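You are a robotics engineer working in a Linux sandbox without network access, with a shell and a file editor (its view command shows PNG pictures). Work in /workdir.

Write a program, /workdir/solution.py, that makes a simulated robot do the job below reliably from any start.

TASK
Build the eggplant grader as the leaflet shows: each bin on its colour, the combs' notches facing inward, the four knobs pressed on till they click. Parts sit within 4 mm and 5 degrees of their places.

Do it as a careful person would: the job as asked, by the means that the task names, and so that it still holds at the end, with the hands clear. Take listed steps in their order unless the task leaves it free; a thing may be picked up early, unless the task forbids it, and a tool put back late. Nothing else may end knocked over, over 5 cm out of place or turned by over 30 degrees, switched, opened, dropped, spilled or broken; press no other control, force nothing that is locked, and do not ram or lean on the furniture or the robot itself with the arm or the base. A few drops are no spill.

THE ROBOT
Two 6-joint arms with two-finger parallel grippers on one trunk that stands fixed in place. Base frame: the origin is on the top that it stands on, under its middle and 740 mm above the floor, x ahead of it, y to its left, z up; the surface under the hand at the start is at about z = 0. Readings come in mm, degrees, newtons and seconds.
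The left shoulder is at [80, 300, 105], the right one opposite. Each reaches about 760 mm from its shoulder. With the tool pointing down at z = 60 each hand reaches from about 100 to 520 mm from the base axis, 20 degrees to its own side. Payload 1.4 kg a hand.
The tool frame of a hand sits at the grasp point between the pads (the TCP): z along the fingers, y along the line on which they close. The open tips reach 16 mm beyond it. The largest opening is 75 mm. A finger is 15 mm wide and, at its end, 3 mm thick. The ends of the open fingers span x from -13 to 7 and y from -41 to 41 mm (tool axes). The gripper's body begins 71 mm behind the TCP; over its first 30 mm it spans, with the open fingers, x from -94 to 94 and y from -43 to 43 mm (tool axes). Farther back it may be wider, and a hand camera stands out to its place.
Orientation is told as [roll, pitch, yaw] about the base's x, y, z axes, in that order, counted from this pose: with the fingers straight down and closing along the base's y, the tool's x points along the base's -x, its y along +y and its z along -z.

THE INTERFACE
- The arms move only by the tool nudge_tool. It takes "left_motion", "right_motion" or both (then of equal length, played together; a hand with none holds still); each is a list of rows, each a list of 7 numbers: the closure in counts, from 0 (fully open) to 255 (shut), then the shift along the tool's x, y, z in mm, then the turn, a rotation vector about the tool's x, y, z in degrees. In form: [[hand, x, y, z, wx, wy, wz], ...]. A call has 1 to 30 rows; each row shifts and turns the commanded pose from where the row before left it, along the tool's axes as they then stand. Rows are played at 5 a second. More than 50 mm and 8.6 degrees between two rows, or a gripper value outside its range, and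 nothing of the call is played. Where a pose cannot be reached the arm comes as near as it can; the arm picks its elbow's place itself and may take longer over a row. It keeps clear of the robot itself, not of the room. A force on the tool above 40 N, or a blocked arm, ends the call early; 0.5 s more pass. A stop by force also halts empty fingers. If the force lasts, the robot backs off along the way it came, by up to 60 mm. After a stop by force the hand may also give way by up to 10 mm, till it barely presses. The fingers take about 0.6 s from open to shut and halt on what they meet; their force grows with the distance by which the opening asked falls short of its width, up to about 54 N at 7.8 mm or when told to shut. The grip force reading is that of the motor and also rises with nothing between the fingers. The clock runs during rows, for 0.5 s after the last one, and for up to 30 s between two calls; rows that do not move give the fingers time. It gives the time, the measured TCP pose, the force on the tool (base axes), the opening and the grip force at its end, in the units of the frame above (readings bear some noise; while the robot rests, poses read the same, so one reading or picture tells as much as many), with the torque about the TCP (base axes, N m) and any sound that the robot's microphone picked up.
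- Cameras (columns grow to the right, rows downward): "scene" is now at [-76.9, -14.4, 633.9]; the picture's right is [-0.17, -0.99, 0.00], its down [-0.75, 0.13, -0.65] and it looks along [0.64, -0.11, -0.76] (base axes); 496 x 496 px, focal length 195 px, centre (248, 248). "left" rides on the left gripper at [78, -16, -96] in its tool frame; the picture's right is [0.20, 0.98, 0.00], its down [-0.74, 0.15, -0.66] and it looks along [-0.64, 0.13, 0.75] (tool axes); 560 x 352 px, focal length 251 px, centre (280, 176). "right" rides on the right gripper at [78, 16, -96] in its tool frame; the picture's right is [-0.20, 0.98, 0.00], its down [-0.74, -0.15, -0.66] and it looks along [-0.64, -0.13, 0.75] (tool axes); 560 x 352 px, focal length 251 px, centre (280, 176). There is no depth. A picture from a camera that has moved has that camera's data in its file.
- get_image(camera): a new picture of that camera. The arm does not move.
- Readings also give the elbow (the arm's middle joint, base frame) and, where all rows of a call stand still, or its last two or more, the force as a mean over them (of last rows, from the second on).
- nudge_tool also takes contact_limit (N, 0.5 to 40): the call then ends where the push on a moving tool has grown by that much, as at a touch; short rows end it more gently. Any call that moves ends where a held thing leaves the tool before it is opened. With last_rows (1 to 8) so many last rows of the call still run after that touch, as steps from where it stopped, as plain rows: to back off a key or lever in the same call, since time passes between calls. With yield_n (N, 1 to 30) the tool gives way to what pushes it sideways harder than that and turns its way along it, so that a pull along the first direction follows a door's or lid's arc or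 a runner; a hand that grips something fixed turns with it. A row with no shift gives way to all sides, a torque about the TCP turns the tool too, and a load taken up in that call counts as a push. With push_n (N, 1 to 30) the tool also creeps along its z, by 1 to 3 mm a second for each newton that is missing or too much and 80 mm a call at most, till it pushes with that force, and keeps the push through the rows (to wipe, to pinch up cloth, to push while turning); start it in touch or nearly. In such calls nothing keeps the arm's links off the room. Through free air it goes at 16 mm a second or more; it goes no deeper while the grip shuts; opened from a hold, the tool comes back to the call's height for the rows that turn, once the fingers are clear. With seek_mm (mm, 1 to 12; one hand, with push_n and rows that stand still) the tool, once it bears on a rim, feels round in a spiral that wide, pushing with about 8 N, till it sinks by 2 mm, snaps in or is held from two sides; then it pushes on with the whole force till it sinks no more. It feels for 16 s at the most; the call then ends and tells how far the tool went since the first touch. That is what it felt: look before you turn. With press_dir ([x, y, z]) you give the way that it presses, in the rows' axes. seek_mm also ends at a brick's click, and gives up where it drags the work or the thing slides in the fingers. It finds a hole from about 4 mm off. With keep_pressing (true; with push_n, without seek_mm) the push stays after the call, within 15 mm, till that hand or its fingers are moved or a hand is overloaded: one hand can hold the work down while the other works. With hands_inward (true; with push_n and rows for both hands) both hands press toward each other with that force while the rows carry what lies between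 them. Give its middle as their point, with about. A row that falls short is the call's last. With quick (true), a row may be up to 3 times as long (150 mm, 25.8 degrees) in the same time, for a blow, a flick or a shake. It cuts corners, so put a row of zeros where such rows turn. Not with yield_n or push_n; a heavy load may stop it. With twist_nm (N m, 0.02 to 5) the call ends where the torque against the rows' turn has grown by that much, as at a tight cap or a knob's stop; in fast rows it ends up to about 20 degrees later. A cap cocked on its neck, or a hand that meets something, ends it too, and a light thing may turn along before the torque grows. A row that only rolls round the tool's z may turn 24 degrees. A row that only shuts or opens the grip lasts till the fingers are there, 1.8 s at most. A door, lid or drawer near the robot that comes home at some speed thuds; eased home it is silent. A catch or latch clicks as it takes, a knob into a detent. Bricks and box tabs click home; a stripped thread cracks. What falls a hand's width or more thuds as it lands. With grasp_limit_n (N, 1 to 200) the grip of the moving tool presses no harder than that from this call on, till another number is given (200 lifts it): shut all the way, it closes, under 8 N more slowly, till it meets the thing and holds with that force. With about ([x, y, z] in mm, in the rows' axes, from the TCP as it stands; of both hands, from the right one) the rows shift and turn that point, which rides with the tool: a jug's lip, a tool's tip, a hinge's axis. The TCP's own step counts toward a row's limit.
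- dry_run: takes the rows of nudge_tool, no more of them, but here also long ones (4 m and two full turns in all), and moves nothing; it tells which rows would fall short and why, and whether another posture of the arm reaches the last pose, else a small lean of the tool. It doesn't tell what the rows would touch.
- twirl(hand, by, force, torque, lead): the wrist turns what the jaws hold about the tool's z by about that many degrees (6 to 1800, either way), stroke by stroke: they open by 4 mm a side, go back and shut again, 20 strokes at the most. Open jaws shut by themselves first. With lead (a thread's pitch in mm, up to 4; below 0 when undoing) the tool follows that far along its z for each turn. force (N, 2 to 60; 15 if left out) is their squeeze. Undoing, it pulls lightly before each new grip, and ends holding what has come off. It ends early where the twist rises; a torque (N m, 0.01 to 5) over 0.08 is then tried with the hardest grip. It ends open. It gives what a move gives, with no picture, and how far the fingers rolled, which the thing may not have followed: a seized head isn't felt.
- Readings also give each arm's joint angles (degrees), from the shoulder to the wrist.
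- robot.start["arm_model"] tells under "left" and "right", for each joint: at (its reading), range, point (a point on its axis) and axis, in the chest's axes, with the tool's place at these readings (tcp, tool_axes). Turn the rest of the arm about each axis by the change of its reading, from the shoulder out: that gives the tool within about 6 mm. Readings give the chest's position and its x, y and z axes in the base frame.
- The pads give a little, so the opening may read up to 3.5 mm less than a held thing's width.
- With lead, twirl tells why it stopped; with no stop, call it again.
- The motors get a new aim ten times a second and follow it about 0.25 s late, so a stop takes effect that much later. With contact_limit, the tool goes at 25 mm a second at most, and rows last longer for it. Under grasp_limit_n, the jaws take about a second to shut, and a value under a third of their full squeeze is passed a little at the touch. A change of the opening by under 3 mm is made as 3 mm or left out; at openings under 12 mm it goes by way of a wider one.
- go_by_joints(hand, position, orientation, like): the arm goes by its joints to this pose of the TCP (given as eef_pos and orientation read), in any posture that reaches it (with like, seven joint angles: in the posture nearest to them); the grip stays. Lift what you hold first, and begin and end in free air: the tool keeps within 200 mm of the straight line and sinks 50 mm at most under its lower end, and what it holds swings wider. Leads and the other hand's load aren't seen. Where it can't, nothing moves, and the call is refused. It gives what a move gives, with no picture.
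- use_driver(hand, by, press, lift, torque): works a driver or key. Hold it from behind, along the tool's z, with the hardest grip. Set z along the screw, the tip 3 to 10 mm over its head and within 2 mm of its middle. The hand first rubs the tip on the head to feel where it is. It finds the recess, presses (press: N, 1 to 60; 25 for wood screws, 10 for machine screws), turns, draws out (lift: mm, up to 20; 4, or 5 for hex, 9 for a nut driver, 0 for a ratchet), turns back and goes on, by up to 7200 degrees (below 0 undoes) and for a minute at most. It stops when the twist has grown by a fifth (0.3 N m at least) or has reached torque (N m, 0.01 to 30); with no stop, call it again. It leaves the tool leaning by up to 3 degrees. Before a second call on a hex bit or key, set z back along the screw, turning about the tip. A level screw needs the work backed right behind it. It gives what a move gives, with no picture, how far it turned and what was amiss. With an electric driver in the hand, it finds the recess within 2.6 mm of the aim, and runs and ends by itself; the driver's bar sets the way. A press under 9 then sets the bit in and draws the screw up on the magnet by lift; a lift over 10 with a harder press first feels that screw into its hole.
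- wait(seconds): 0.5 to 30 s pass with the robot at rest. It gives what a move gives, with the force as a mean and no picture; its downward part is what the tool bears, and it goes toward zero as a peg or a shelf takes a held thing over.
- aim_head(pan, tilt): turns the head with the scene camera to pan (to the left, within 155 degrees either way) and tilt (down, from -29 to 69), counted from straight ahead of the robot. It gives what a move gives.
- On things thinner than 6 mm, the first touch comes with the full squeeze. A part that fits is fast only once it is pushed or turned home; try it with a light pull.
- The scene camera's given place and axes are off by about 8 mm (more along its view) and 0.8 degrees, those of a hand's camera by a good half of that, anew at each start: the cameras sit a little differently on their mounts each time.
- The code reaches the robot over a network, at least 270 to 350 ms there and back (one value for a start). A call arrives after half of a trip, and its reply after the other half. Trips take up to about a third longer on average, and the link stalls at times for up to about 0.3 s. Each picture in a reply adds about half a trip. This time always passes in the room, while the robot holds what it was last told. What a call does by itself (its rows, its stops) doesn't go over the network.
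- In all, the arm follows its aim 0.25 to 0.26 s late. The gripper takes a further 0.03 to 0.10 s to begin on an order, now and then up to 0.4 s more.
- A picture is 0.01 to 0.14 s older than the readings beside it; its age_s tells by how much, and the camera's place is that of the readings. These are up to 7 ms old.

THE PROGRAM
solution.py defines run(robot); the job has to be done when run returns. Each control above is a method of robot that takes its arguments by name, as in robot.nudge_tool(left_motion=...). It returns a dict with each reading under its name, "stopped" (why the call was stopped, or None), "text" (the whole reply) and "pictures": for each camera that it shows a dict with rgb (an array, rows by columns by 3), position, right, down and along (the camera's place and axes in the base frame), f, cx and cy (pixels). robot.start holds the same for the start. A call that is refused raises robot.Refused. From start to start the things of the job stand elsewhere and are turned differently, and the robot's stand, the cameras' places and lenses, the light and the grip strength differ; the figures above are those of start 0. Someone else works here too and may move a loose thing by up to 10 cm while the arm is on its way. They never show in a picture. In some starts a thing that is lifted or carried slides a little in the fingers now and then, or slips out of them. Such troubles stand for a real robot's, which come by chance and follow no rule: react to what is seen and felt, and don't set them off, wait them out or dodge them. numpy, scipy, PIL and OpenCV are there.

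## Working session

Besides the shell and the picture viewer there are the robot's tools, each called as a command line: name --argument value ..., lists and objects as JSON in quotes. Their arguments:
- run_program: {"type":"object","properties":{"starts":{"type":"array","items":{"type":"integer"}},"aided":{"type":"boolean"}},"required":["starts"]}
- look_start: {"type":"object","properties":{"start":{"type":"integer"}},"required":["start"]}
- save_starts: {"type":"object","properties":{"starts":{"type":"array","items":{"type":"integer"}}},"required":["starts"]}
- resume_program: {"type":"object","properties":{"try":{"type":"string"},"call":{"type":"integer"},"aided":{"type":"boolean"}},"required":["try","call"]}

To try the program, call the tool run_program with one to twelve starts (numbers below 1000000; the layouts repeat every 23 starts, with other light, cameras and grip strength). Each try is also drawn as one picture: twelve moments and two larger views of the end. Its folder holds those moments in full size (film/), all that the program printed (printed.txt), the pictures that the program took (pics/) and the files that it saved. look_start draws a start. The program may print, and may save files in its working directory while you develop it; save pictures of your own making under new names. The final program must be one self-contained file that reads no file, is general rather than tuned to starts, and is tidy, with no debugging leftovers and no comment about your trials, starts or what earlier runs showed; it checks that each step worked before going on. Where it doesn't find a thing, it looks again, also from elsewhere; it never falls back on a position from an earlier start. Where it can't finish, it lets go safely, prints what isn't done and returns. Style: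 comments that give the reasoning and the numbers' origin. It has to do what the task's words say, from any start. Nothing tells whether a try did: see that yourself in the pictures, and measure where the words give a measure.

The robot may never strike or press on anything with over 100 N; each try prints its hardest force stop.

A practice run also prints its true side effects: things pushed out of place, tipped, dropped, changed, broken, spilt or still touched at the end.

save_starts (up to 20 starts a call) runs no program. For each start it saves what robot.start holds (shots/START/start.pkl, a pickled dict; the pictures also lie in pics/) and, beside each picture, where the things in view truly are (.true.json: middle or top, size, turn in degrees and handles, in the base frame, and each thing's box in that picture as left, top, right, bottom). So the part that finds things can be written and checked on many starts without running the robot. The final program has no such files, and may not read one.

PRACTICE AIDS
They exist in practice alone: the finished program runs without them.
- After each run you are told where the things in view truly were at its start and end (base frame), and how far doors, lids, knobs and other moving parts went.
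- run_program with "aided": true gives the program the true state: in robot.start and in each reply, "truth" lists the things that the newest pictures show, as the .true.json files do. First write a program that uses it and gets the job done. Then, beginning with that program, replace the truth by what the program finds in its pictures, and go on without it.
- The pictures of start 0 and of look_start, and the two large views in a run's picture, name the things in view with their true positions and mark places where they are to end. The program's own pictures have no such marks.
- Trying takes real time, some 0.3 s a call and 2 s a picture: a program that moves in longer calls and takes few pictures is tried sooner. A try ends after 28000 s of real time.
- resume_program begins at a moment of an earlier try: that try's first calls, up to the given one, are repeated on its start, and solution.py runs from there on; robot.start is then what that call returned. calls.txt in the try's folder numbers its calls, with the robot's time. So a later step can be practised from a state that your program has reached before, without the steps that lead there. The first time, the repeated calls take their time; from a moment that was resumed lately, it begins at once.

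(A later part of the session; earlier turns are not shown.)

View /workdir/v/b.png

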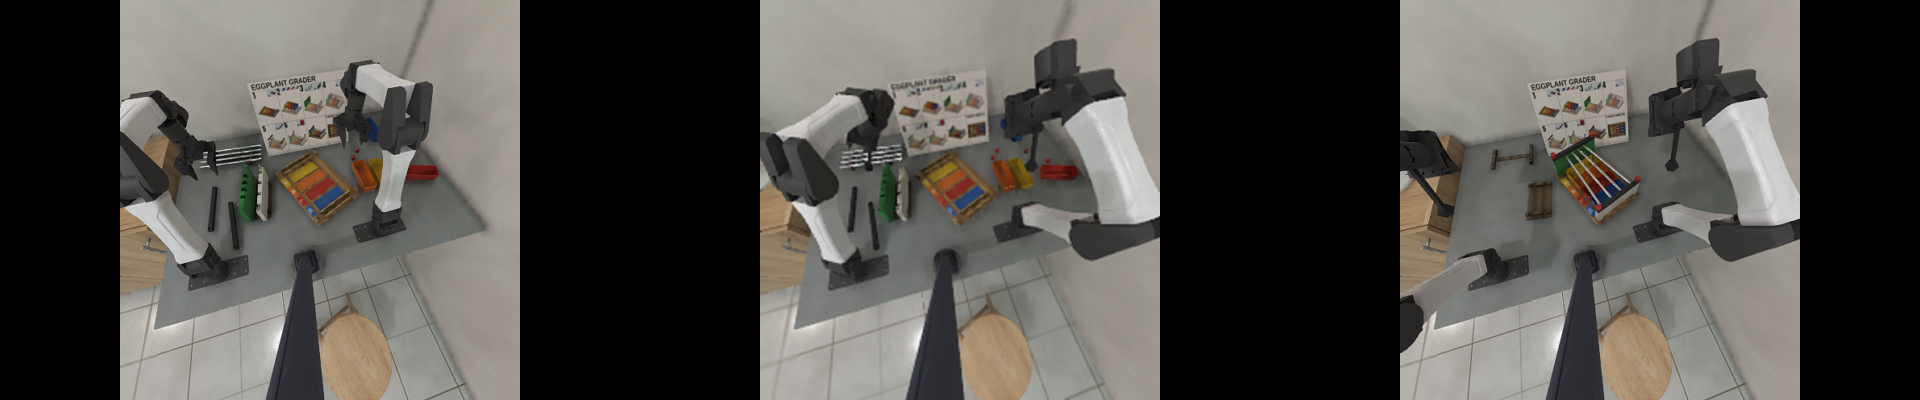

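run_program --starts '[161,162,163,164,165,166,167,168,169,170,171]'

```text
start 161: the program ran to its end; ended at 1491 s after 684 calls; force stops 0; side effects: none; picture: runs/048_start161/film.png
truly, at the start (base frame, mm): grader base middle [340.0, -113.0, 16.0], turned -90.0 degrees; size bin middle [221.0, -436.0, 20.0], turned 83.0 degrees; size bin middle [313.0, -337.0, 20.0], turned -99.0 degrees; size bin middle [372.0, -554.0, 20.0], turned -86.0 degrees; size bin middle [535.0, -525.0, 20.0], turned 28.0 degrees; tall comb middle [294.0, 179.0, 72.0], turned -82.0 degrees; keeper bar middle [291.0, 252.0, 7.0], turned -93.0 degrees; short comb middle [302.0, 125.0, 60.0], turned -82.0 degrees; keeper bar middle [228.0, 321.0, 7.0], turned 79.0 degrees; grading rod middle [522.0, 238.0, 18.0], turned 176.0 degrees; grading rod middle [553.0, 236.0, 18.0], turned 176.0 degrees; grading rod middle [584.0, 234.0, 18.0], turned 176.0 degrees; grading rod middle [615.0, 232.0, 18.0], turned 176.0 degrees; push knob middle [490.0, -319.0, 9.0], turned 126.0 degrees; push knob middle [240.0, -563.0, 9.0], turned 131.0 degrees; push knob middle [489.0, -131.0, 9.0], turned 65.0 degrees
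truly, at the end (base frame, mm): grader base middle [340.0, -113.0, 16.0], turned -90.0 degrees; size bin middle [341.0, -23.0, 32.0], turned 90.0 degrees; size bin middle [341.0, -83.0, 32.0], turned -90.0 degrees; size bin middle [340.0, -145.0, 32.0], turned 90.0 degrees; size bin middle [341.0, -202.0, 32.0], turned 90.0 degrees; tall comb middle [339.0, 26.0, 76.0], turned -90.0 degrees; keeper bar middle [339.0, 25.0, 124.0], turned -89.0 degrees; short comb middle [341.0, -252.0, 64.0], turned -89.0 degrees; keeper bar middle [341.0, -252.0, 99.0], turned -89.0 degrees; grading rod middle [279.0, -115.0, 97.0], turned 26.0 degrees; grading rod middle [362.0, -112.0, 98.0], turned 151.0 degrees; grading rod middle [320.0, -113.0, 98.0], turned 148.0 degrees; grading rod middle [402.0, -115.0, 97.0], turned 9.0 degrees; push knob middle [435.0, -252.0, 116.0], turned 97.0 degrees; push knob middle [433.0, 26.0, 141.0], turned -155.0 degrees; push knob middle [245.0, 25.0, 141.0], turned -24.0 degrees
the grader is built

start 162: the program ran to its end; ended at 2572 s after 1058 calls; force stops 0; side effects: none; picture: runs/048_start162/film.png
truly, at the start (base frame, mm): grader base middle [327.0, -106.0, 16.0], turned -96.0 degrees; size bin middle [245.0, -436.0, 20.0], turned -83.0 degrees; size bin middle [315.0, -338.0, 20.0], turned -88.0 degrees; size bin middle [156.0, -586.0, 20.0], turned -20.0 degrees; size bin middle [416.0, -444.0, 20.0], turned -90.0 degrees; tall comb middle [277.0, 163.0, 72.0], turned -90.0 degrees; keeper bar middle [248.0, 239.0, 7.0], turned -102.0 degrees; short comb middle [277.0, 109.0, 60.0], turned -90.0 degrees; keeper bar middle [272.0, 367.0, 7.0], turned -131.0 degrees; grading rod middle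 [552.0, 236.0, 18.0], turned -168.0 degrees; grading rod middle [582.0, 242.0, 18.0], turned -168.0 degrees; grading rod middle [613.0, 248.0, 18.0], turned -168.0 degrees; grading rod middle [643.0, 254.0, 18.0], turned -168.0 degrees; push knob middle [501.0, -262.0, 9.0], turned -34.0 degrees; push knob middle [625.0, -425.0, 9.0], turned 104.0 degrees; push knob middle [502.0, -119.0, 9.0], turned 154.0 degrees
truly, at the end (base frame, mm): grader base middle [327.0, -106.0, 16.0], turned -96.0 degrees; size bin middle [335.0, -15.0, 32.0], turned -96.0 degrees; size bin middle [330.0, -75.0, 32.0], turned -96.0 degrees; size bin middle [321.0, -135.0, 32.0], turned 84.0 degrees; size bin middle [316.0, -197.0, 32.0], turned 84.0 degrees; tall comb middle [341.0, 33.0, 76.0], turned -96.0 degrees; keeper bar middle [500.0, 125.0, 7.0], turned 176.0 degrees; short comb middle [346.0, -308.0, 16.0], turned -88.0 degrees; keeper bar middle [341.0, 32.0, 124.0], turned -96.0 degrees; grading rod middle [284.0, -103.0, 82.0], turned 17.0 degrees; grading rod middle [358.0, -119.0, 57.0], turned -174.0 degrees; grading rod middle [425.0, -129.0, 17.0], turned 174.0 degrees; grading rod middle [335.0, -109.0, 82.0], turned 161.0 degrees; push knob middle [625.0, -425.0, 9.0], turned 104.0 degrees; push knob middle [502.0, -119.0, 9.0], turned 154.0 degrees; comb holder middle [277.0, 135.0, 11.0], turned -90.0 degrees
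truly, parts that move: desk fan speed dial turns from 0 (shut) to 120 (open) degrees: 0 at the start, 0 to 0 on the way, 0 at the end
the keeper bar is not in its place
the keeper bar is not in its place
the keeper bar is not in its place
no way to take the keeper bar to its place; trying anew
no way to take the keeper bar to its place; trying anew
the hand does not get to the keeper bar; trying anew
the keeper bar is not in its place
no way to take the keeper bar to its place; trying anew
no way to take the keeper bar to its place; trying anew
no way to take the keeper bar to its place; trying anew
giving up: too many tries have failed
not built in: white comb, rod, rod, rod, rod, keeper bar, knob, knob, knob, knob

start 163: the program ran to its end; ended at 1644 s after 760 calls; force stops 0; side effects: none; picture: runs/048_start163/film.png
truly, at the start (base frame, mm): grader base middle [313.0, -98.0, 16.0], turned -94.0 degrees; size bin middle [441.0, -473.0, 20.0], turned -4.0 degrees; size bin middle [213.0, -344.0, 20.0], turned -81.0 degrees; size bin middle [313.0, -545.0, 20.0], turned 172.0 degrees; size bin middle [611.0, -484.0, 20.0], turned 21.0 degrees; tall comb middle [302.0, 173.0, 72.0], turned -87.0 degrees; keeper bar middle [349.0, 231.0, 7.0], turned -86.0 degrees; short comb middle [304.0, 119.0, 60.0], turned -87.0 degrees; keeper bar middle [306.0, 357.0, 7.0], turned 38.0 degrees; grading rod middle [548.0, 238.0, 18.0], turned 173.0 degrees; grading rod middle [579.0, 234.0, 18.0], turned 173.0 degrees; grading rod middle [610.0, 230.0, 18.0], turned 173.0 degrees; grading rod middle [640.0, 226.0, 18.0], turned 173.0 degrees; push knob middle [465.0, -348.0, 9.0], turned 174.0 degrees; push knob middle [410.0, -324.0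, 9.0], turned -148.0 degrees; comb holder middle [303.0, 146.0, 11.0], turned -87.0 degrees
truly, at the end (base frame, mm): grader base middle [313.0, -98.0, 16.0], turned -94.0 degrees; size bin middle [319.0, -6.0, 32.0], turned 86.0 degrees; size bin middle [316.0, -68.0, 32.0], turned -94.0 degrees; size bin middle [312.0, -127.0, 32.0], turned -94.0 degrees; size bin middle [305.0, -190.0, 32.0], turned 86.0 degrees; tall comb middle [322.0, 41.0, 76.0], turned -94.0 degrees; keeper bar middle [322.0, 41.0, 124.0], turned -94.0 degrees; short comb middle [304.0, -237.0, 64.0], turned -94.0 degrees; keeper bar middle [303.0, -238.0, 99.0], turned -94.0 degrees; grading rod middle [292.0, -98.0, 97.0], turned 5.0 degrees; grading rod middle [252.0, -96.0, 97.0], turned 167.0 degrees; grading rod middle [333.0, -101.0, 97.0], turned 28.0 degrees; grading rod middle [374.0, -100.0, 98.0], turned 172.0 degrees; push knob middle [228.0, 48.0, 141.0], turned 170.0 degrees; push knob middle [416.0, 35.0, 141.0], turned -114.0 degrees; push knob middle [210.0, -231.0, 116.0], turned -161.0 degrees
the rod slipped out; trying anew
the grader is built

start 164: the program ran to its end; ended at 1671 s after 784 calls; force stops 0; side effects: none; picture: runs/048_start164/film.png
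truly, at the start (base frame, mm): grader base middle [363.0, -64.0, 16.0], turned -89.0 degrees; size bin middle [210.0, -381.0, 20.0], turned -77.0 degrees; size bin middle [318.0, -284.0, 20.0], turned -86.0 degrees; size bin middle [272.0, -534.0, 20.0], turned 79.0 degrees; size bin middle [625.0, -414.0, 20.0], turned 130.0 degrees; tall comb middle [327.0, 214.0, 72.0], turned -87.0 degrees; keeper bar middle [247.0, 330.0, 7.0], turned -95.0 degrees; short comb middle [330.0, 160.0, 60.0], turned -87.0 degrees; keeper bar middle [402.0, 375.0, 7.0], turned -6.0 degrees; grading rod middle [507.0, 316.0, 18.0], turned 165.0 degrees; grading rod middle [537.0, 308.0, 18.0], turned 165.0 degrees; grading rod middle [567.0, 299.0, 18.0], turned 165.0 degrees; grading rod middle [596.0, 291.0, 18.0], turned 165.0 degrees; push knob middle [471.0, -329.0, 9.0], turned -174.0 degrees; push knob middle [474.0, -268.0, 9.0], turned 105.0 degrees; push knob middle [507.0, -175.0, 9.0], turned -90.0 degrees
truly, at the end (base frame, mm): grader base middle [363.0, -64.0, 16.0], turned -89.0 degrees; size bin middle [362.0, 26.0, 32.0], turned -89.0 degrees; size bin middle [362.0, -34.0, 32.0], turned -89.0 degrees; size bin middle [365.0, -94.0, 32.0], turned -89.0 degrees; size bin middle [364.0, -155.0, 32.0], turned -90.0 degrees; tall comb middle [360.0, 75.0, 76.0], turned -89.0 degrees; keeper bar middle [367.0, -202.0, 99.0], turned 91.0 degrees; short comb middle [367.0, -203.0, 64.0], turned -89.0 degrees; keeper bar middle [360.0, 74.0, 124.0], turned -89.0 degrees; grading rod middle [343.0, -66.0, 97.0], turned 10.0 degrees; grading rod middle [303.0, -67.0, 97.0], turned 0.0 degrees; grading rod middle [384.0, -65.0, 97.0], turned 9.0 degrees; grading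 rod middle [425.0, -63.0, 97.0], turned 13.0 degrees; push knob middle [273.0, -205.0, 116.0], turned 117.0 degrees; push knob middle [461.0, -201.0, 116.0], turned 46.0 degrees; push knob middle [454.0, 77.0, 141.0], turned 16.0 degrees
the grader is built

start 165: the program ran to its end; ended at 1648 s after 740 calls; force stops 0; side effects: none; picture: runs/048_start165/film.png
truly, at the start (base frame, mm): grader base middle [335.0, -107.0, 16.0], turned -95.0 degrees; size bin middle [202.0, -417.0, 20.0], turned -103.0 degrees; size bin middle [301.0, -325.0, 20.0], turned -89.0 degrees; size bin middle [295.0, -506.0, 20.0], turned -91.0 degrees; size bin middle [585.0, -515.0, 20.0], turned -154.0 degrees; tall comb middle [333.0, 185.0, 72.0], turned -83.0 degrees; keeper bar middle [280.0, 255.0, 7.0], turned -83.0 degrees; short comb middle [339.0, 131.0, 60.0], turned -83.0 degrees; keeper bar middle [295.0, 385.0, 7.0], turned -70.0 degrees; grading rod middle [519.0, 234.0, 18.0], turned -177.0 degrees; grading rod middle [550.0, 236.0, 18.0], turned -177.0 degrees; grading rod middle [580.0, 237.0, 18.0], turned -177.0 degrees; grading rod middle [611.0, 239.0, 18.0], turned -177.0 degrees; push knob middle [312.0, -424.0, 9.0], turned -30.0 degrees; push knob middle [420.0, -539.0, 9.0], turned -128.0 degrees; push knob middle [509.0, -188.0, 9.0], turned -76.0 degrees
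truly, at the end (base frame, mm): grader base middle [336.0, -107.0, 16.0], turned -95.0 degrees; size bin middle [343.0, -16.0, 32.0], turned -95.0 degrees; size bin middle [339.0, -76.0, 32.0], turned -95.0 degrees; size bin middle [332.0, -139.0, 32.0], turned 85.0 degrees; size bin middle [328.0, -198.0, 32.0], turned -95.0 degrees; tall comb middle [347.0, 32.0, 76.0], turned -95.0 degrees; keeper bar middle [347.0, 31.0, 124.0], turned -95.0 degrees; short comb middle [324.0, -245.0, 64.0], turned -95.0 degrees; keeper bar middle [324.0, -245.0, 99.0], turned 85.0 degrees; grading rod middle [396.0, -113.0, 97.0], turned 31.0 degrees; grading rod middle [315.0, -106.0, 97.0], turned 4.0 degrees; grading rod middle [355.0, -110.0, 97.0], turned 0.0 degrees; grading rod middle [274.0, -103.0, 97.0], turned 140.0 degrees; push knob middle [254.0, 40.0, 141.0], turned 11.0 degrees; push knob middle [417.0, -253.0, 116.0], turned -42.0 degrees; push knob middle [230.0, -237.0, 116.0], turned -156.0 degrees
the rod slipped out; trying anew
no way to take the rod to its place; trying anew
the rod slipped out; trying anew
the grader is built

start 166: the program ran to its end; ended at 1526 s after 719 calls; force stops 0; side effects: none; picture: runs/048_start166/film.png
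truly, at the start (base frame, mm): grader base middle [349.0, -101.0, 16.0], turned -91.0 degrees; size bin middle [286.0, -411.0, 20.0], turned -87.0 degrees; size bin middle [278.0, -311.0, 20.0], turned -90.0 degrees; size bin middle [539.0, -557.0, 20.0], turned -156.0 degrees; size bin middle [261.0, -539.0, 20.0], turned 103.0 degrees; tall comb middle [319.0, 187.0, 72.0], turned -89.0 degrees; keeper bar middle [339.0, 343.0, 7.0], turned 70.0 degrees; short comb middle [320.0, 133.0, 60.0], turned -89.0 degrees; keeper bar middle [344.0, 259.0, 7.0], turned 83.0 degrees; grading rod middle [518.0, 220.0, 18.0], turned -173.0 degrees; grading rod middle [549.0, 223.0, 18.0], turned -173.0 degrees; grading rod middle [580.0, 227.0, 18.0], turned -173.0 degrees; grading rod middle [611.0, 230.0, 18.0], turned -173.0 degrees; push knob middle [434.0, -378.0, 9.0], turned 165.0 degrees; push knob middle [457.0, -310.0, 9.0], turned -9.0 degrees; push knob middle [178.0, -66.0, 9.0], turned 71.0 degrees
truly, at the end (base frame, mm): grader base middle [379.0, -98.0, 16.0], turned -93.0 degrees; size bin middle [386.0, -8.0, 32.0], turned -94.0 degrees; size bin middle [381.0, -68.0, 32.0], turned -93.0 degrees; size bin middle [379.0, -129.0, 32.0], turned -93.0 degrees; size bin middle [374.0, -189.0, 32.0], turned 87.0 degrees; tall comb middle [387.0, 40.0, 76.0], turned -93.0 degrees; keeper bar middle [387.0, 39.0, 124.0], turned 87.0 degrees; short comb middle [372.0, -237.0, 64.0], turned -93.0 degrees; keeper bar middle [371.0, -236.0, 99.0], turned -93.0 degrees; grading rod middle [359.0, -98.0, 97.0], turned 26.0 degrees; grading rod middle [401.0, -101.0, 97.0], turned 148.0 degrees; grading rod middle [441.0, -102.0, 97.0], turned 32.0 degrees; grading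 rod middle [318.0, -97.0, 97.0], turned 141.0 degrees; push knob middle [278.0, -232.0, 116.0], turned 133.0 degrees; push knob middle [466.0, -242.0, 116.0], turned -70.0 degrees; push knob middle [481.0, 35.0, 141.0], turned 173.0 degrees
the grader is built

start 167: the program ran to its end; ended at 1926 s after 810 calls; force stops 0; side effects: none; picture: runs/048_start167/film.png
truly, at the start (base frame, mm): grader base middle [309.0, -105.0, 16.0], turned -89.0 degrees; size bin middle [254.0, -433.0, 20.0], turned -81.0 degrees; size bin middle [215.0, -327.0, 20.0], turned 79.0 degrees; size bin middle [466.0, -570.0, 20.0], turned -151.0 degrees; size bin middle [525.0, -433.0, 20.0], turned -90.0 degrees; tall comb middle [306.0, 169.0, 72.0], turned -85.0 degrees; keeper bar middle [328.0, 234.0, 7.0], turned -90.0 degrees; short comb middle [311.0, 115.0, 60.0], turned -85.0 degrees; keeper bar middle [335.0, 369.0, 7.0], turned -151.0 degrees; grading rod middle [497.0, 284.0, 18.0], turned 164.0 degrees; grading rod middle [526.0, 276.0, 18.0], turned 164.0 degrees; grading rod middle [556.0, 267.0, 18.0], turned 164.0 degrees; grading rod middle [586.0, 259.0, 18.0], turned 164.0 degrees; push knob middle [213.0, -535.0, 9.0], turned 34.0 degrees; push knob middle [461.0, -41.0, 9.0], turned -130.0 degrees; push knob middle [493.0, -228.0, 9.0], turned -137.0 degrees
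truly, at the end (base frame, mm): grader base middle [309.0, -105.0, 16.0], turned -89.0 degrees; size bin middle [309.0, -14.0, 32.0], turned -89.0 degrees; size bin middle [308.0, -75.0, 32.0], turned 91.0 degrees; size bin middle [308.0, -135.0, 32.0], turned -89.0 degrees; size bin middle [311.0, -197.0, 32.0], turned 91.0 degrees; tall comb middle [306.0, 34.0, 76.0], turned -89.0 degrees; keeper bar middle [311.0, -245.0, 99.0], turned 91.0 degrees; short comb middle [311.0, -244.0, 64.0], turned -89.0 degrees; keeper bar middle [306.0, 34.0, 124.0], turned 91.0 degrees; grading rod middle [369.0, -103.0, 97.0], turned 18.0 degrees; grading rod middle [329.0, -105.0, 97.0], turned 14.0 degrees; grading rod middle [247.0, -106.0, 97.0], turned 0.0 degrees; grading rod middle [287.0, -105.0, 98.0], turned 9.0 degrees; push knob middle [218.0, -246.0, 116.0], turned 96.0 degrees; push knob middle [400.0, 36.0, 141.0], turned 156.0 degrees; push knob middle [405.0, -242.0, 116.0], turned 138.0 degrees
the orange bin slipped out; trying anew
the keeper bar slipped out; trying anew
the grader is built

start 168: the program ran to its end; ended at 1862 s after 827 calls; force stops 0; side effects: none; picture: runs/048_start168/film.png
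truly, at the start (base frame, mm): grader base middle [341.0, -21.0, 16.0], turned -88.0 degrees; size bin middle [242.0, -351.0, 20.0], turned -90.0 degrees; size bin middle [209.0, -273.0, 20.0], turned 89.0 degrees; size bin middle [115.0, -482.0, 20.0], turned -79.0 degrees; size bin middle [478.0, -429.0, 20.0], turned -100.0 degrees; tall comb middle [292.0, 263.0, 72.0], turned -87.0 degrees; keeper bar middle [295.0, 330.0, 7.0], turned -83.0 degrees; short comb middle [295.0, 209.0, 60.0], turned -87.0 degrees; keeper bar middle [163.0, 451.0, 7.0], turned -122.0 degrees; grading rod middle [498.0, 325.0, 18.0], turned -167.0 degrees; grading rod middle [528.0, 333.0, 18.0], turned -167.0 degrees; grading rod middle [558.0, 340.0, 18.0], turned -167.0 degrees; grading rod middle [588.0, 347.0, 18.0], turned -167.0 degrees; push knob middle [461.0, -272.0, 9.0], turned 13.0 degrees; push knob middle [363.0, -381.0, 9.0], turned 17.0 degrees; push knob middle [416.0, -237.0, 9.0], turned 178.0 degrees
truly, at the end (base frame, mm): grader base middle [341.0, -21.0, 16.0], turned -88.0 degrees; size bin middle [337.0, 70.0, 32.0], turned -88.0 degrees; size bin middle [339.0, 7.0, 32.0], turned -88.0 degrees; size bin middle [341.0, -51.0, 32.0], turned 92.0 degrees; size bin middle [343.0, -113.0, 32.0], turned -88.0 degrees; tall comb middle [336.0, 117.0, 76.0], turned -88.0 degrees; keeper bar middle [336.0, 117.0, 124.0], turned -88.0 degrees; short comb middle [345.0, -161.0, 64.0], turned -88.0 degrees; keeper bar middle [345.0, -160.0, 99.0], turned 92.0 degrees; grading rod middle [279.0, -25.0, 97.0], turned -2.0 degrees; grading rod middle [361.0, -22.0, 97.0], turned 173.0 degrees; grading rod middle [402.0, -21.0, 97.0], turned 18.0 degrees; grading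 rod middle [320.0, -23.0, 97.0], turned 150.0 degrees; push knob middle [243.0, 114.0, 141.0], turned 44.0 degrees; push knob middle [430.0, 120.0, 141.0], turned 170.0 degrees; push knob middle [439.0, -158.0, 116.0], turned 180.0 degrees
the fingers missed the red bin; trying anew
the rod slipped out; trying anew
the grader is built

start 169: the program ran to its end; ended at 1654 s after 778 calls; force stops 0; side effects: none; picture: runs/048_start169/film.png
truly, at the start (base frame, mm): grader base middle [305.0, -102.0, 16.0], turned -90.0 degrees; size bin middle [218.0, -404.0, 20.0], turned -87.0 degrees; size bin middle [249.0, -318.0, 20.0], turned -90.0 degrees; size bin middle [317.0, -588.0, 20.0], turned -3.0 degrees; size bin middle [498.0, -463.0, 20.0], turned -107.0 degrees; tall comb middle [276.0, 182.0, 72.0], turned -83.0 degrees; keeper bar middle [304.0, 251.0, 7.0], turned -84.0 degrees; short comb middle [283.0, 128.0, 60.0], turned -83.0 degrees; keeper bar middle [314.0, 366.0, 7.0], turned -78.0 degrees; grading rod middle [453.0, 220.0, 18.0], turned 180.0 degrees; grading rod middle [484.0, 220.0, 18.0], turned 180.0 degrees; grading rod middle [515.0, 220.0, 18.0], turned 180.0 degrees; grading rod middle [546.0, 220.0, 18.0], turned 180.0 degrees; push knob middle [369.0, -361.0, 9.0], turned 122.0 degrees; push knob middle [384.0, -419.0, 9.0], turned 86.0 degrees; push knob middle [409.0, -575.0, 9.0], turned 22.0 degrees
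truly, at the end (base frame, mm): grader base middle [305.0, -102.0, 16.0], turned -90.0 degrees; size bin middle [305.0, -11.0, 32.0], turned -90.0 degrees; size bin middle [306.0, -71.0, 32.0], turned -90.0 degrees; size bin middle [306.0, -132.0, 32.0], turned 90.0 degrees; size bin middle [304.0, -193.0, 32.0], turned -90.0 degrees; tall comb middle [305.0, 37.0, 76.0], turned -90.0 degrees; keeper bar middle [305.0, 37.0, 124.0], turned -90.0 degrees; short comb middle [306.0, -241.0, 64.0], turned -90.0 degrees; keeper bar middle [305.0, -241.0, 99.0], turned 90.0 degrees; grading rod middle [244.0, -104.0, 97.0], turned 25.0 degrees; grading rod middle [285.0, -103.0, 97.0], turned 168.0 degrees; grading rod middle [366.0, -104.0, 97.0], turned 35.0 degrees; grading rod middle [325.0, -104.0, 97.0], turned 151.0 degrees; push knob middle [211.0, 37.0, 141.0], turned 152.0 degrees; push knob middle [400.0, -242.0, 116.0], turned 70.0 degrees; push knob middle [212.0, -241.0, 116.0], turned 106.0 degrees
the knob does not go into its place; trying anew
the grader is built

start 170: the program ran to its end; ended at 2091 s after 967 calls; force stops 0; side effects: none; picture: runs/048_start170/film.png
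truly, at the start (base frame, mm): grader base middle [216.0, 4.0, 16.0], turned 91.0 degrees; size bin middle [266.0, -319.0, 20.0], turned -82.0 degrees; size bin middle [282.0, -214.0, 20.0], turned -87.0 degrees; size bin middle [226.0, -468.0, 20.0], turned 118.0 degrees; size bin middle [527.0, -414.0, 20.0], turned 154.0 degrees; tall comb middle [274.0, 283.0, 72.0], turned -81.0 degrees; keeper bar middle [330.0, 343.0, 7.0], turned -90.0 degrees; short comb middle [280.0, 229.0, 60.0], turned -81.0 degrees; keeper bar middle [276.0, 400.0, 7.0], turned 86.0 degrees; grading rod middle [574.0, 351.0, 18.0], turned 155.0 degrees; grading rod middle [602.0, 338.0, 18.0], turned 155.0 degrees; grading rod middle [630.0, 325.0, 18.0], turned 155.0 degrees; grading rod middle [658.0, 312.0, 18.0], turned 155.0 degrees; push knob middle [446.0, 64.0, 9.0], turned -88.0 degrees; push knob middle [460.0, -264.0, 9.0], turned 173.0 degrees; push knob middle [424.0, -200.0, 9.0], turned 124.0 degrees
truly, at the end (base frame, mm): grader base middle [216.0, 4.0, 16.0], turned 91.0 degrees; size bin middle [219.0, -86.0, 32.0], turned -89.0 degrees; size bin middle [217.0, -26.0, 32.0], turned -89.0 degrees; size bin middle [216.0, 36.0, 32.0], turned -89.0 degrees; size bin middle [215.0, 96.0, 32.0], turned -89.0 degrees; tall comb middle [218.0, -135.0, 76.0], turned 91.0 degrees; keeper bar middle [219.0, -135.0, 124.0], turned -89.0 degrees; short comb middle [214.0, 144.0, 64.0], turned 91.0 degrees; keeper bar middle [214.0, 143.0, 99.0], turned -89.0 degrees; grading rod middle [196.0, 6.0, 97.0], turned -7.0 degrees; grading rod middle [277.0, 7.0, 97.0], turned -11.0 degrees; grading rod middle [155.0, 5.0, 97.0], turned -3.0 degrees; grading rod middle [237.0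, 6.0, 97.0], turned -11.0 degrees; push knob middle [124.0, -136.0, 141.0], turned -27.0 degrees; push knob middle [308.0, 145.0, 116.0], turned -96.0 degrees; push knob middle [120.0, 142.0, 116.0], turned -97.0 degrees
no way to take the green comb to its place; trying anew
the keeper bar slipped out; trying anew
no way to take the keeper bar to its place; trying anew
the grader is built

start 171: the program ran to its end; ended at 1510 s after 704 calls; force stops 0; side effects: none; picture: runs/048_start171/film.png
truly, at the start (base frame, mm): grader base middle [355.0, -102.0, 16.0], turned -90.0 degrees; size bin middle [295.0, -412.0, 20.0], turned -89.0 degrees; size bin middle [300.0, -336.0, 20.0], turned -91.0 degrees; size bin middle [524.0, -525.0, 20.0], turned -101.0 degrees; size bin middle [178.0, -558.0, 20.0], turned -158.0 degrees; tall comb middle [317.0, 166.0, 72.0], turned -83.0 degrees; keeper bar middle [313.0, 231.0, 7.0], turned -87.0 degrees; short comb middle [323.0, 112.0, 60.0], turned -83.0 degrees; keeper bar middle [295.0, 338.0, 7.0], turned 86.0 degrees; grading rod middle [528.0, 223.0, 18.0], turned -168.0 degrees; grading rod middle [558.0, 230.0, 18.0], turned -168.0 degrees; grading rod middle [588.0, 236.0, 18.0], turned -168.0 degrees; grading rod middle [619.0, 243.0, 18.0], turned -168.0 degrees; push knob middle [204.0, -45.0, 9.0], turned -128.0 degrees; push knob middle [501.0, -280.0, 9.0], turned -7.0 degrees; push knob middle [407.0, -478.0, 9.0], turned -54.0 degrees
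truly, at the end (base frame, mm): grader base middle [355.0, -102.0, 16.0], turned -90.0 degrees; size bin middle [355.0, -11.0, 32.0], turned -90.0 degrees; size bin middle [355.0, -71.0, 32.0], turned -90.0 degrees; size bin middle [356.0, -132.0, 32.0], turned -90.0 degrees; size bin middle [356.0, -193.0, 32.0], turned -90.0 degrees; tall comb middle [355.0, 37.0, 76.0], turned -90.0 degrees; keeper bar middle [355.0, 37.0, 124.0], turned -90.0 degrees; short comb middle [356.0, -241.0, 64.0], turned -90.0 degrees; keeper bar middle [355.0, -241.0, 99.0], turned -90.0 degrees; grading rod middle [334.0, -102.0, 97.0], turned 29.0 degrees; grading rod middle [294.0, -104.0, 97.0], turned 144.0 degrees; grading rod middle [375.0, -102.0, 97.0], turned 32.0 degrees; grading rod middle [416.0, -103.0, 97.0], turned 155.0 degrees; push knob middle [449.0, 37.0, 141.0], turned -53.0 degrees; push knob middle [450.0, -241.0, 116.0], turned -6.0 degrees; push knob middle [261.0, 37.0, 141.0], turned 140.0 degrees
the grader is built
```

View /workdir/runs/048_start162/film.png

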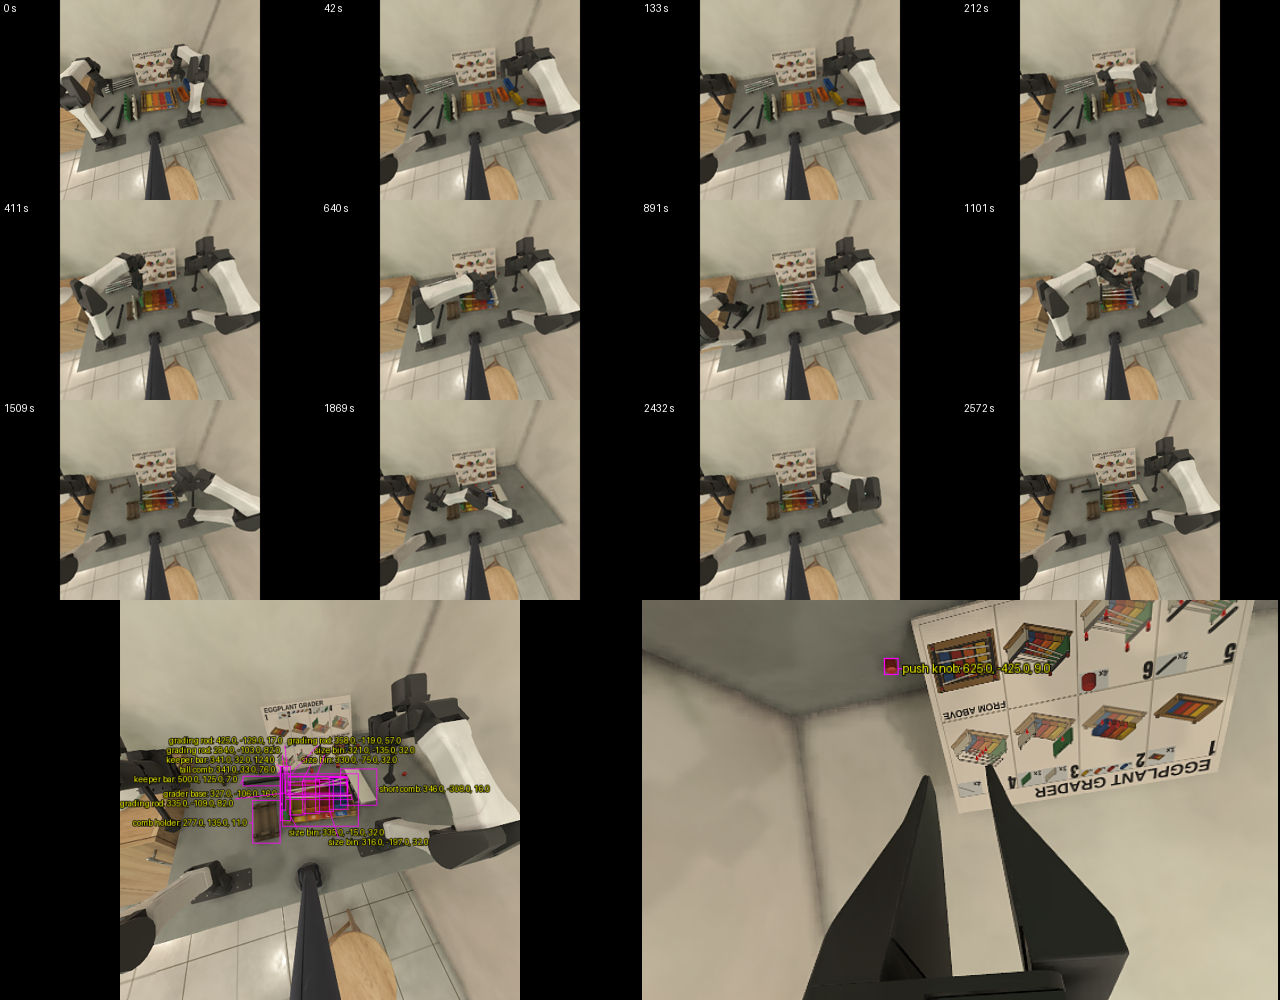

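```bash
cd /workdir && wc -l dev/p[0-9]*.py && head -c 1500 runs/048_start162/calls.txt && ls runs/048_start162/pics | wc -l
```

```text
   194 dev/p10_kin.py
   175 dev/p20_shapes.py
   249 dev/p25_parts.py
   338 dev/p30_vision.py
   202 dev/p40_belief.py
   250 dev/p50_arm.py
   325 dev/p60_world.py
   101 dev/p62_fallen.py
   214 dev/p65_grips.py
   306 dev/p70_plan.py
   221 dev/p80_survey.py
   318 dev/p85_fitter.py
   176 dev/p90_job.py
  3069 total
1 1.9 s go_by_joints
2 5.8 s nudge_tool
3 6.9 s go_by_joints
4 10.8 s nudge_tool
5 15.1 s nudge_tool
6 19.4 s nudge_tool
7 19.8 s get_image
8 30.0 s nudge_tool
9 35.5 s nudge_tool
10 35.8 s get_image
11 39.2 s nudge_tool
12 41.9 s nudge_tool
13 42.2 s get_image
14 44.7 s nudge_tool
15 45.0 s get_image
16 46.9 s nudge_tool
17 47.3 s get_image
18 53.4 s nudge_tool
19 53.7 s get_image
20 61.0 s nudge_tool
21 67.1 s nudge_tool
22 67.5 s get_image
23 74.9 s nudge_tool
24 81.7 s nudge_tool
25 83.2 s nudge_tool
26 83.5 s get_image
27 90.4 s nudge_tool
28 90.8 s get_image
29 93.0 s nudge_tool
30 93.4 s get_image
31 95.3 s nudge_tool
32 95.7 s get_image
33 101.3 s nudge_tool
34 101.6 s get_image
35 108.8 s nudge_tool
36 111.5 s nudge_tool
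37 111.9 s get_image
38 119.2 s nudge_tool
39 125.1 s nudge_tool
40 125.5 s get_image
41 132.5 s nudge_tool
42 132.9 s get_image
43 137.5 s nudge_tool
44 137.9 s get_image
45 142.4 s nudge_tool
46 147.9 s nudge_tool
47 148.3 s get_image
48 155.0 s nudge_tool
49 155.3 s get_image
50 159.6 s nudge_tool
51 164.6 s nudge_tool
52 164.9 s get_image
53 169.6 s nudge_tool
54 170.0 s get_image
55 175.7 s nudge_tool
56 179.8 s nudge_tool
57 180.2 s get_image
58 182.8 s nudge_tool
59 183.2 s get_image
60 185.7 s nudge_tool
61 187.1 s nudge_tool
62 188.7 s nudge_tool
63 190.2 s nudge_tool
64 191.9 s nudge_tool
65 194.2 s nudge_tool
66 194.6 s get_image
67 201.2 s nudge_tool
68 201.6 s get_image
69 204.6 s nudge_tool
70 205.0 s get_image
71 207.3 s nudge_tool
72 646
```

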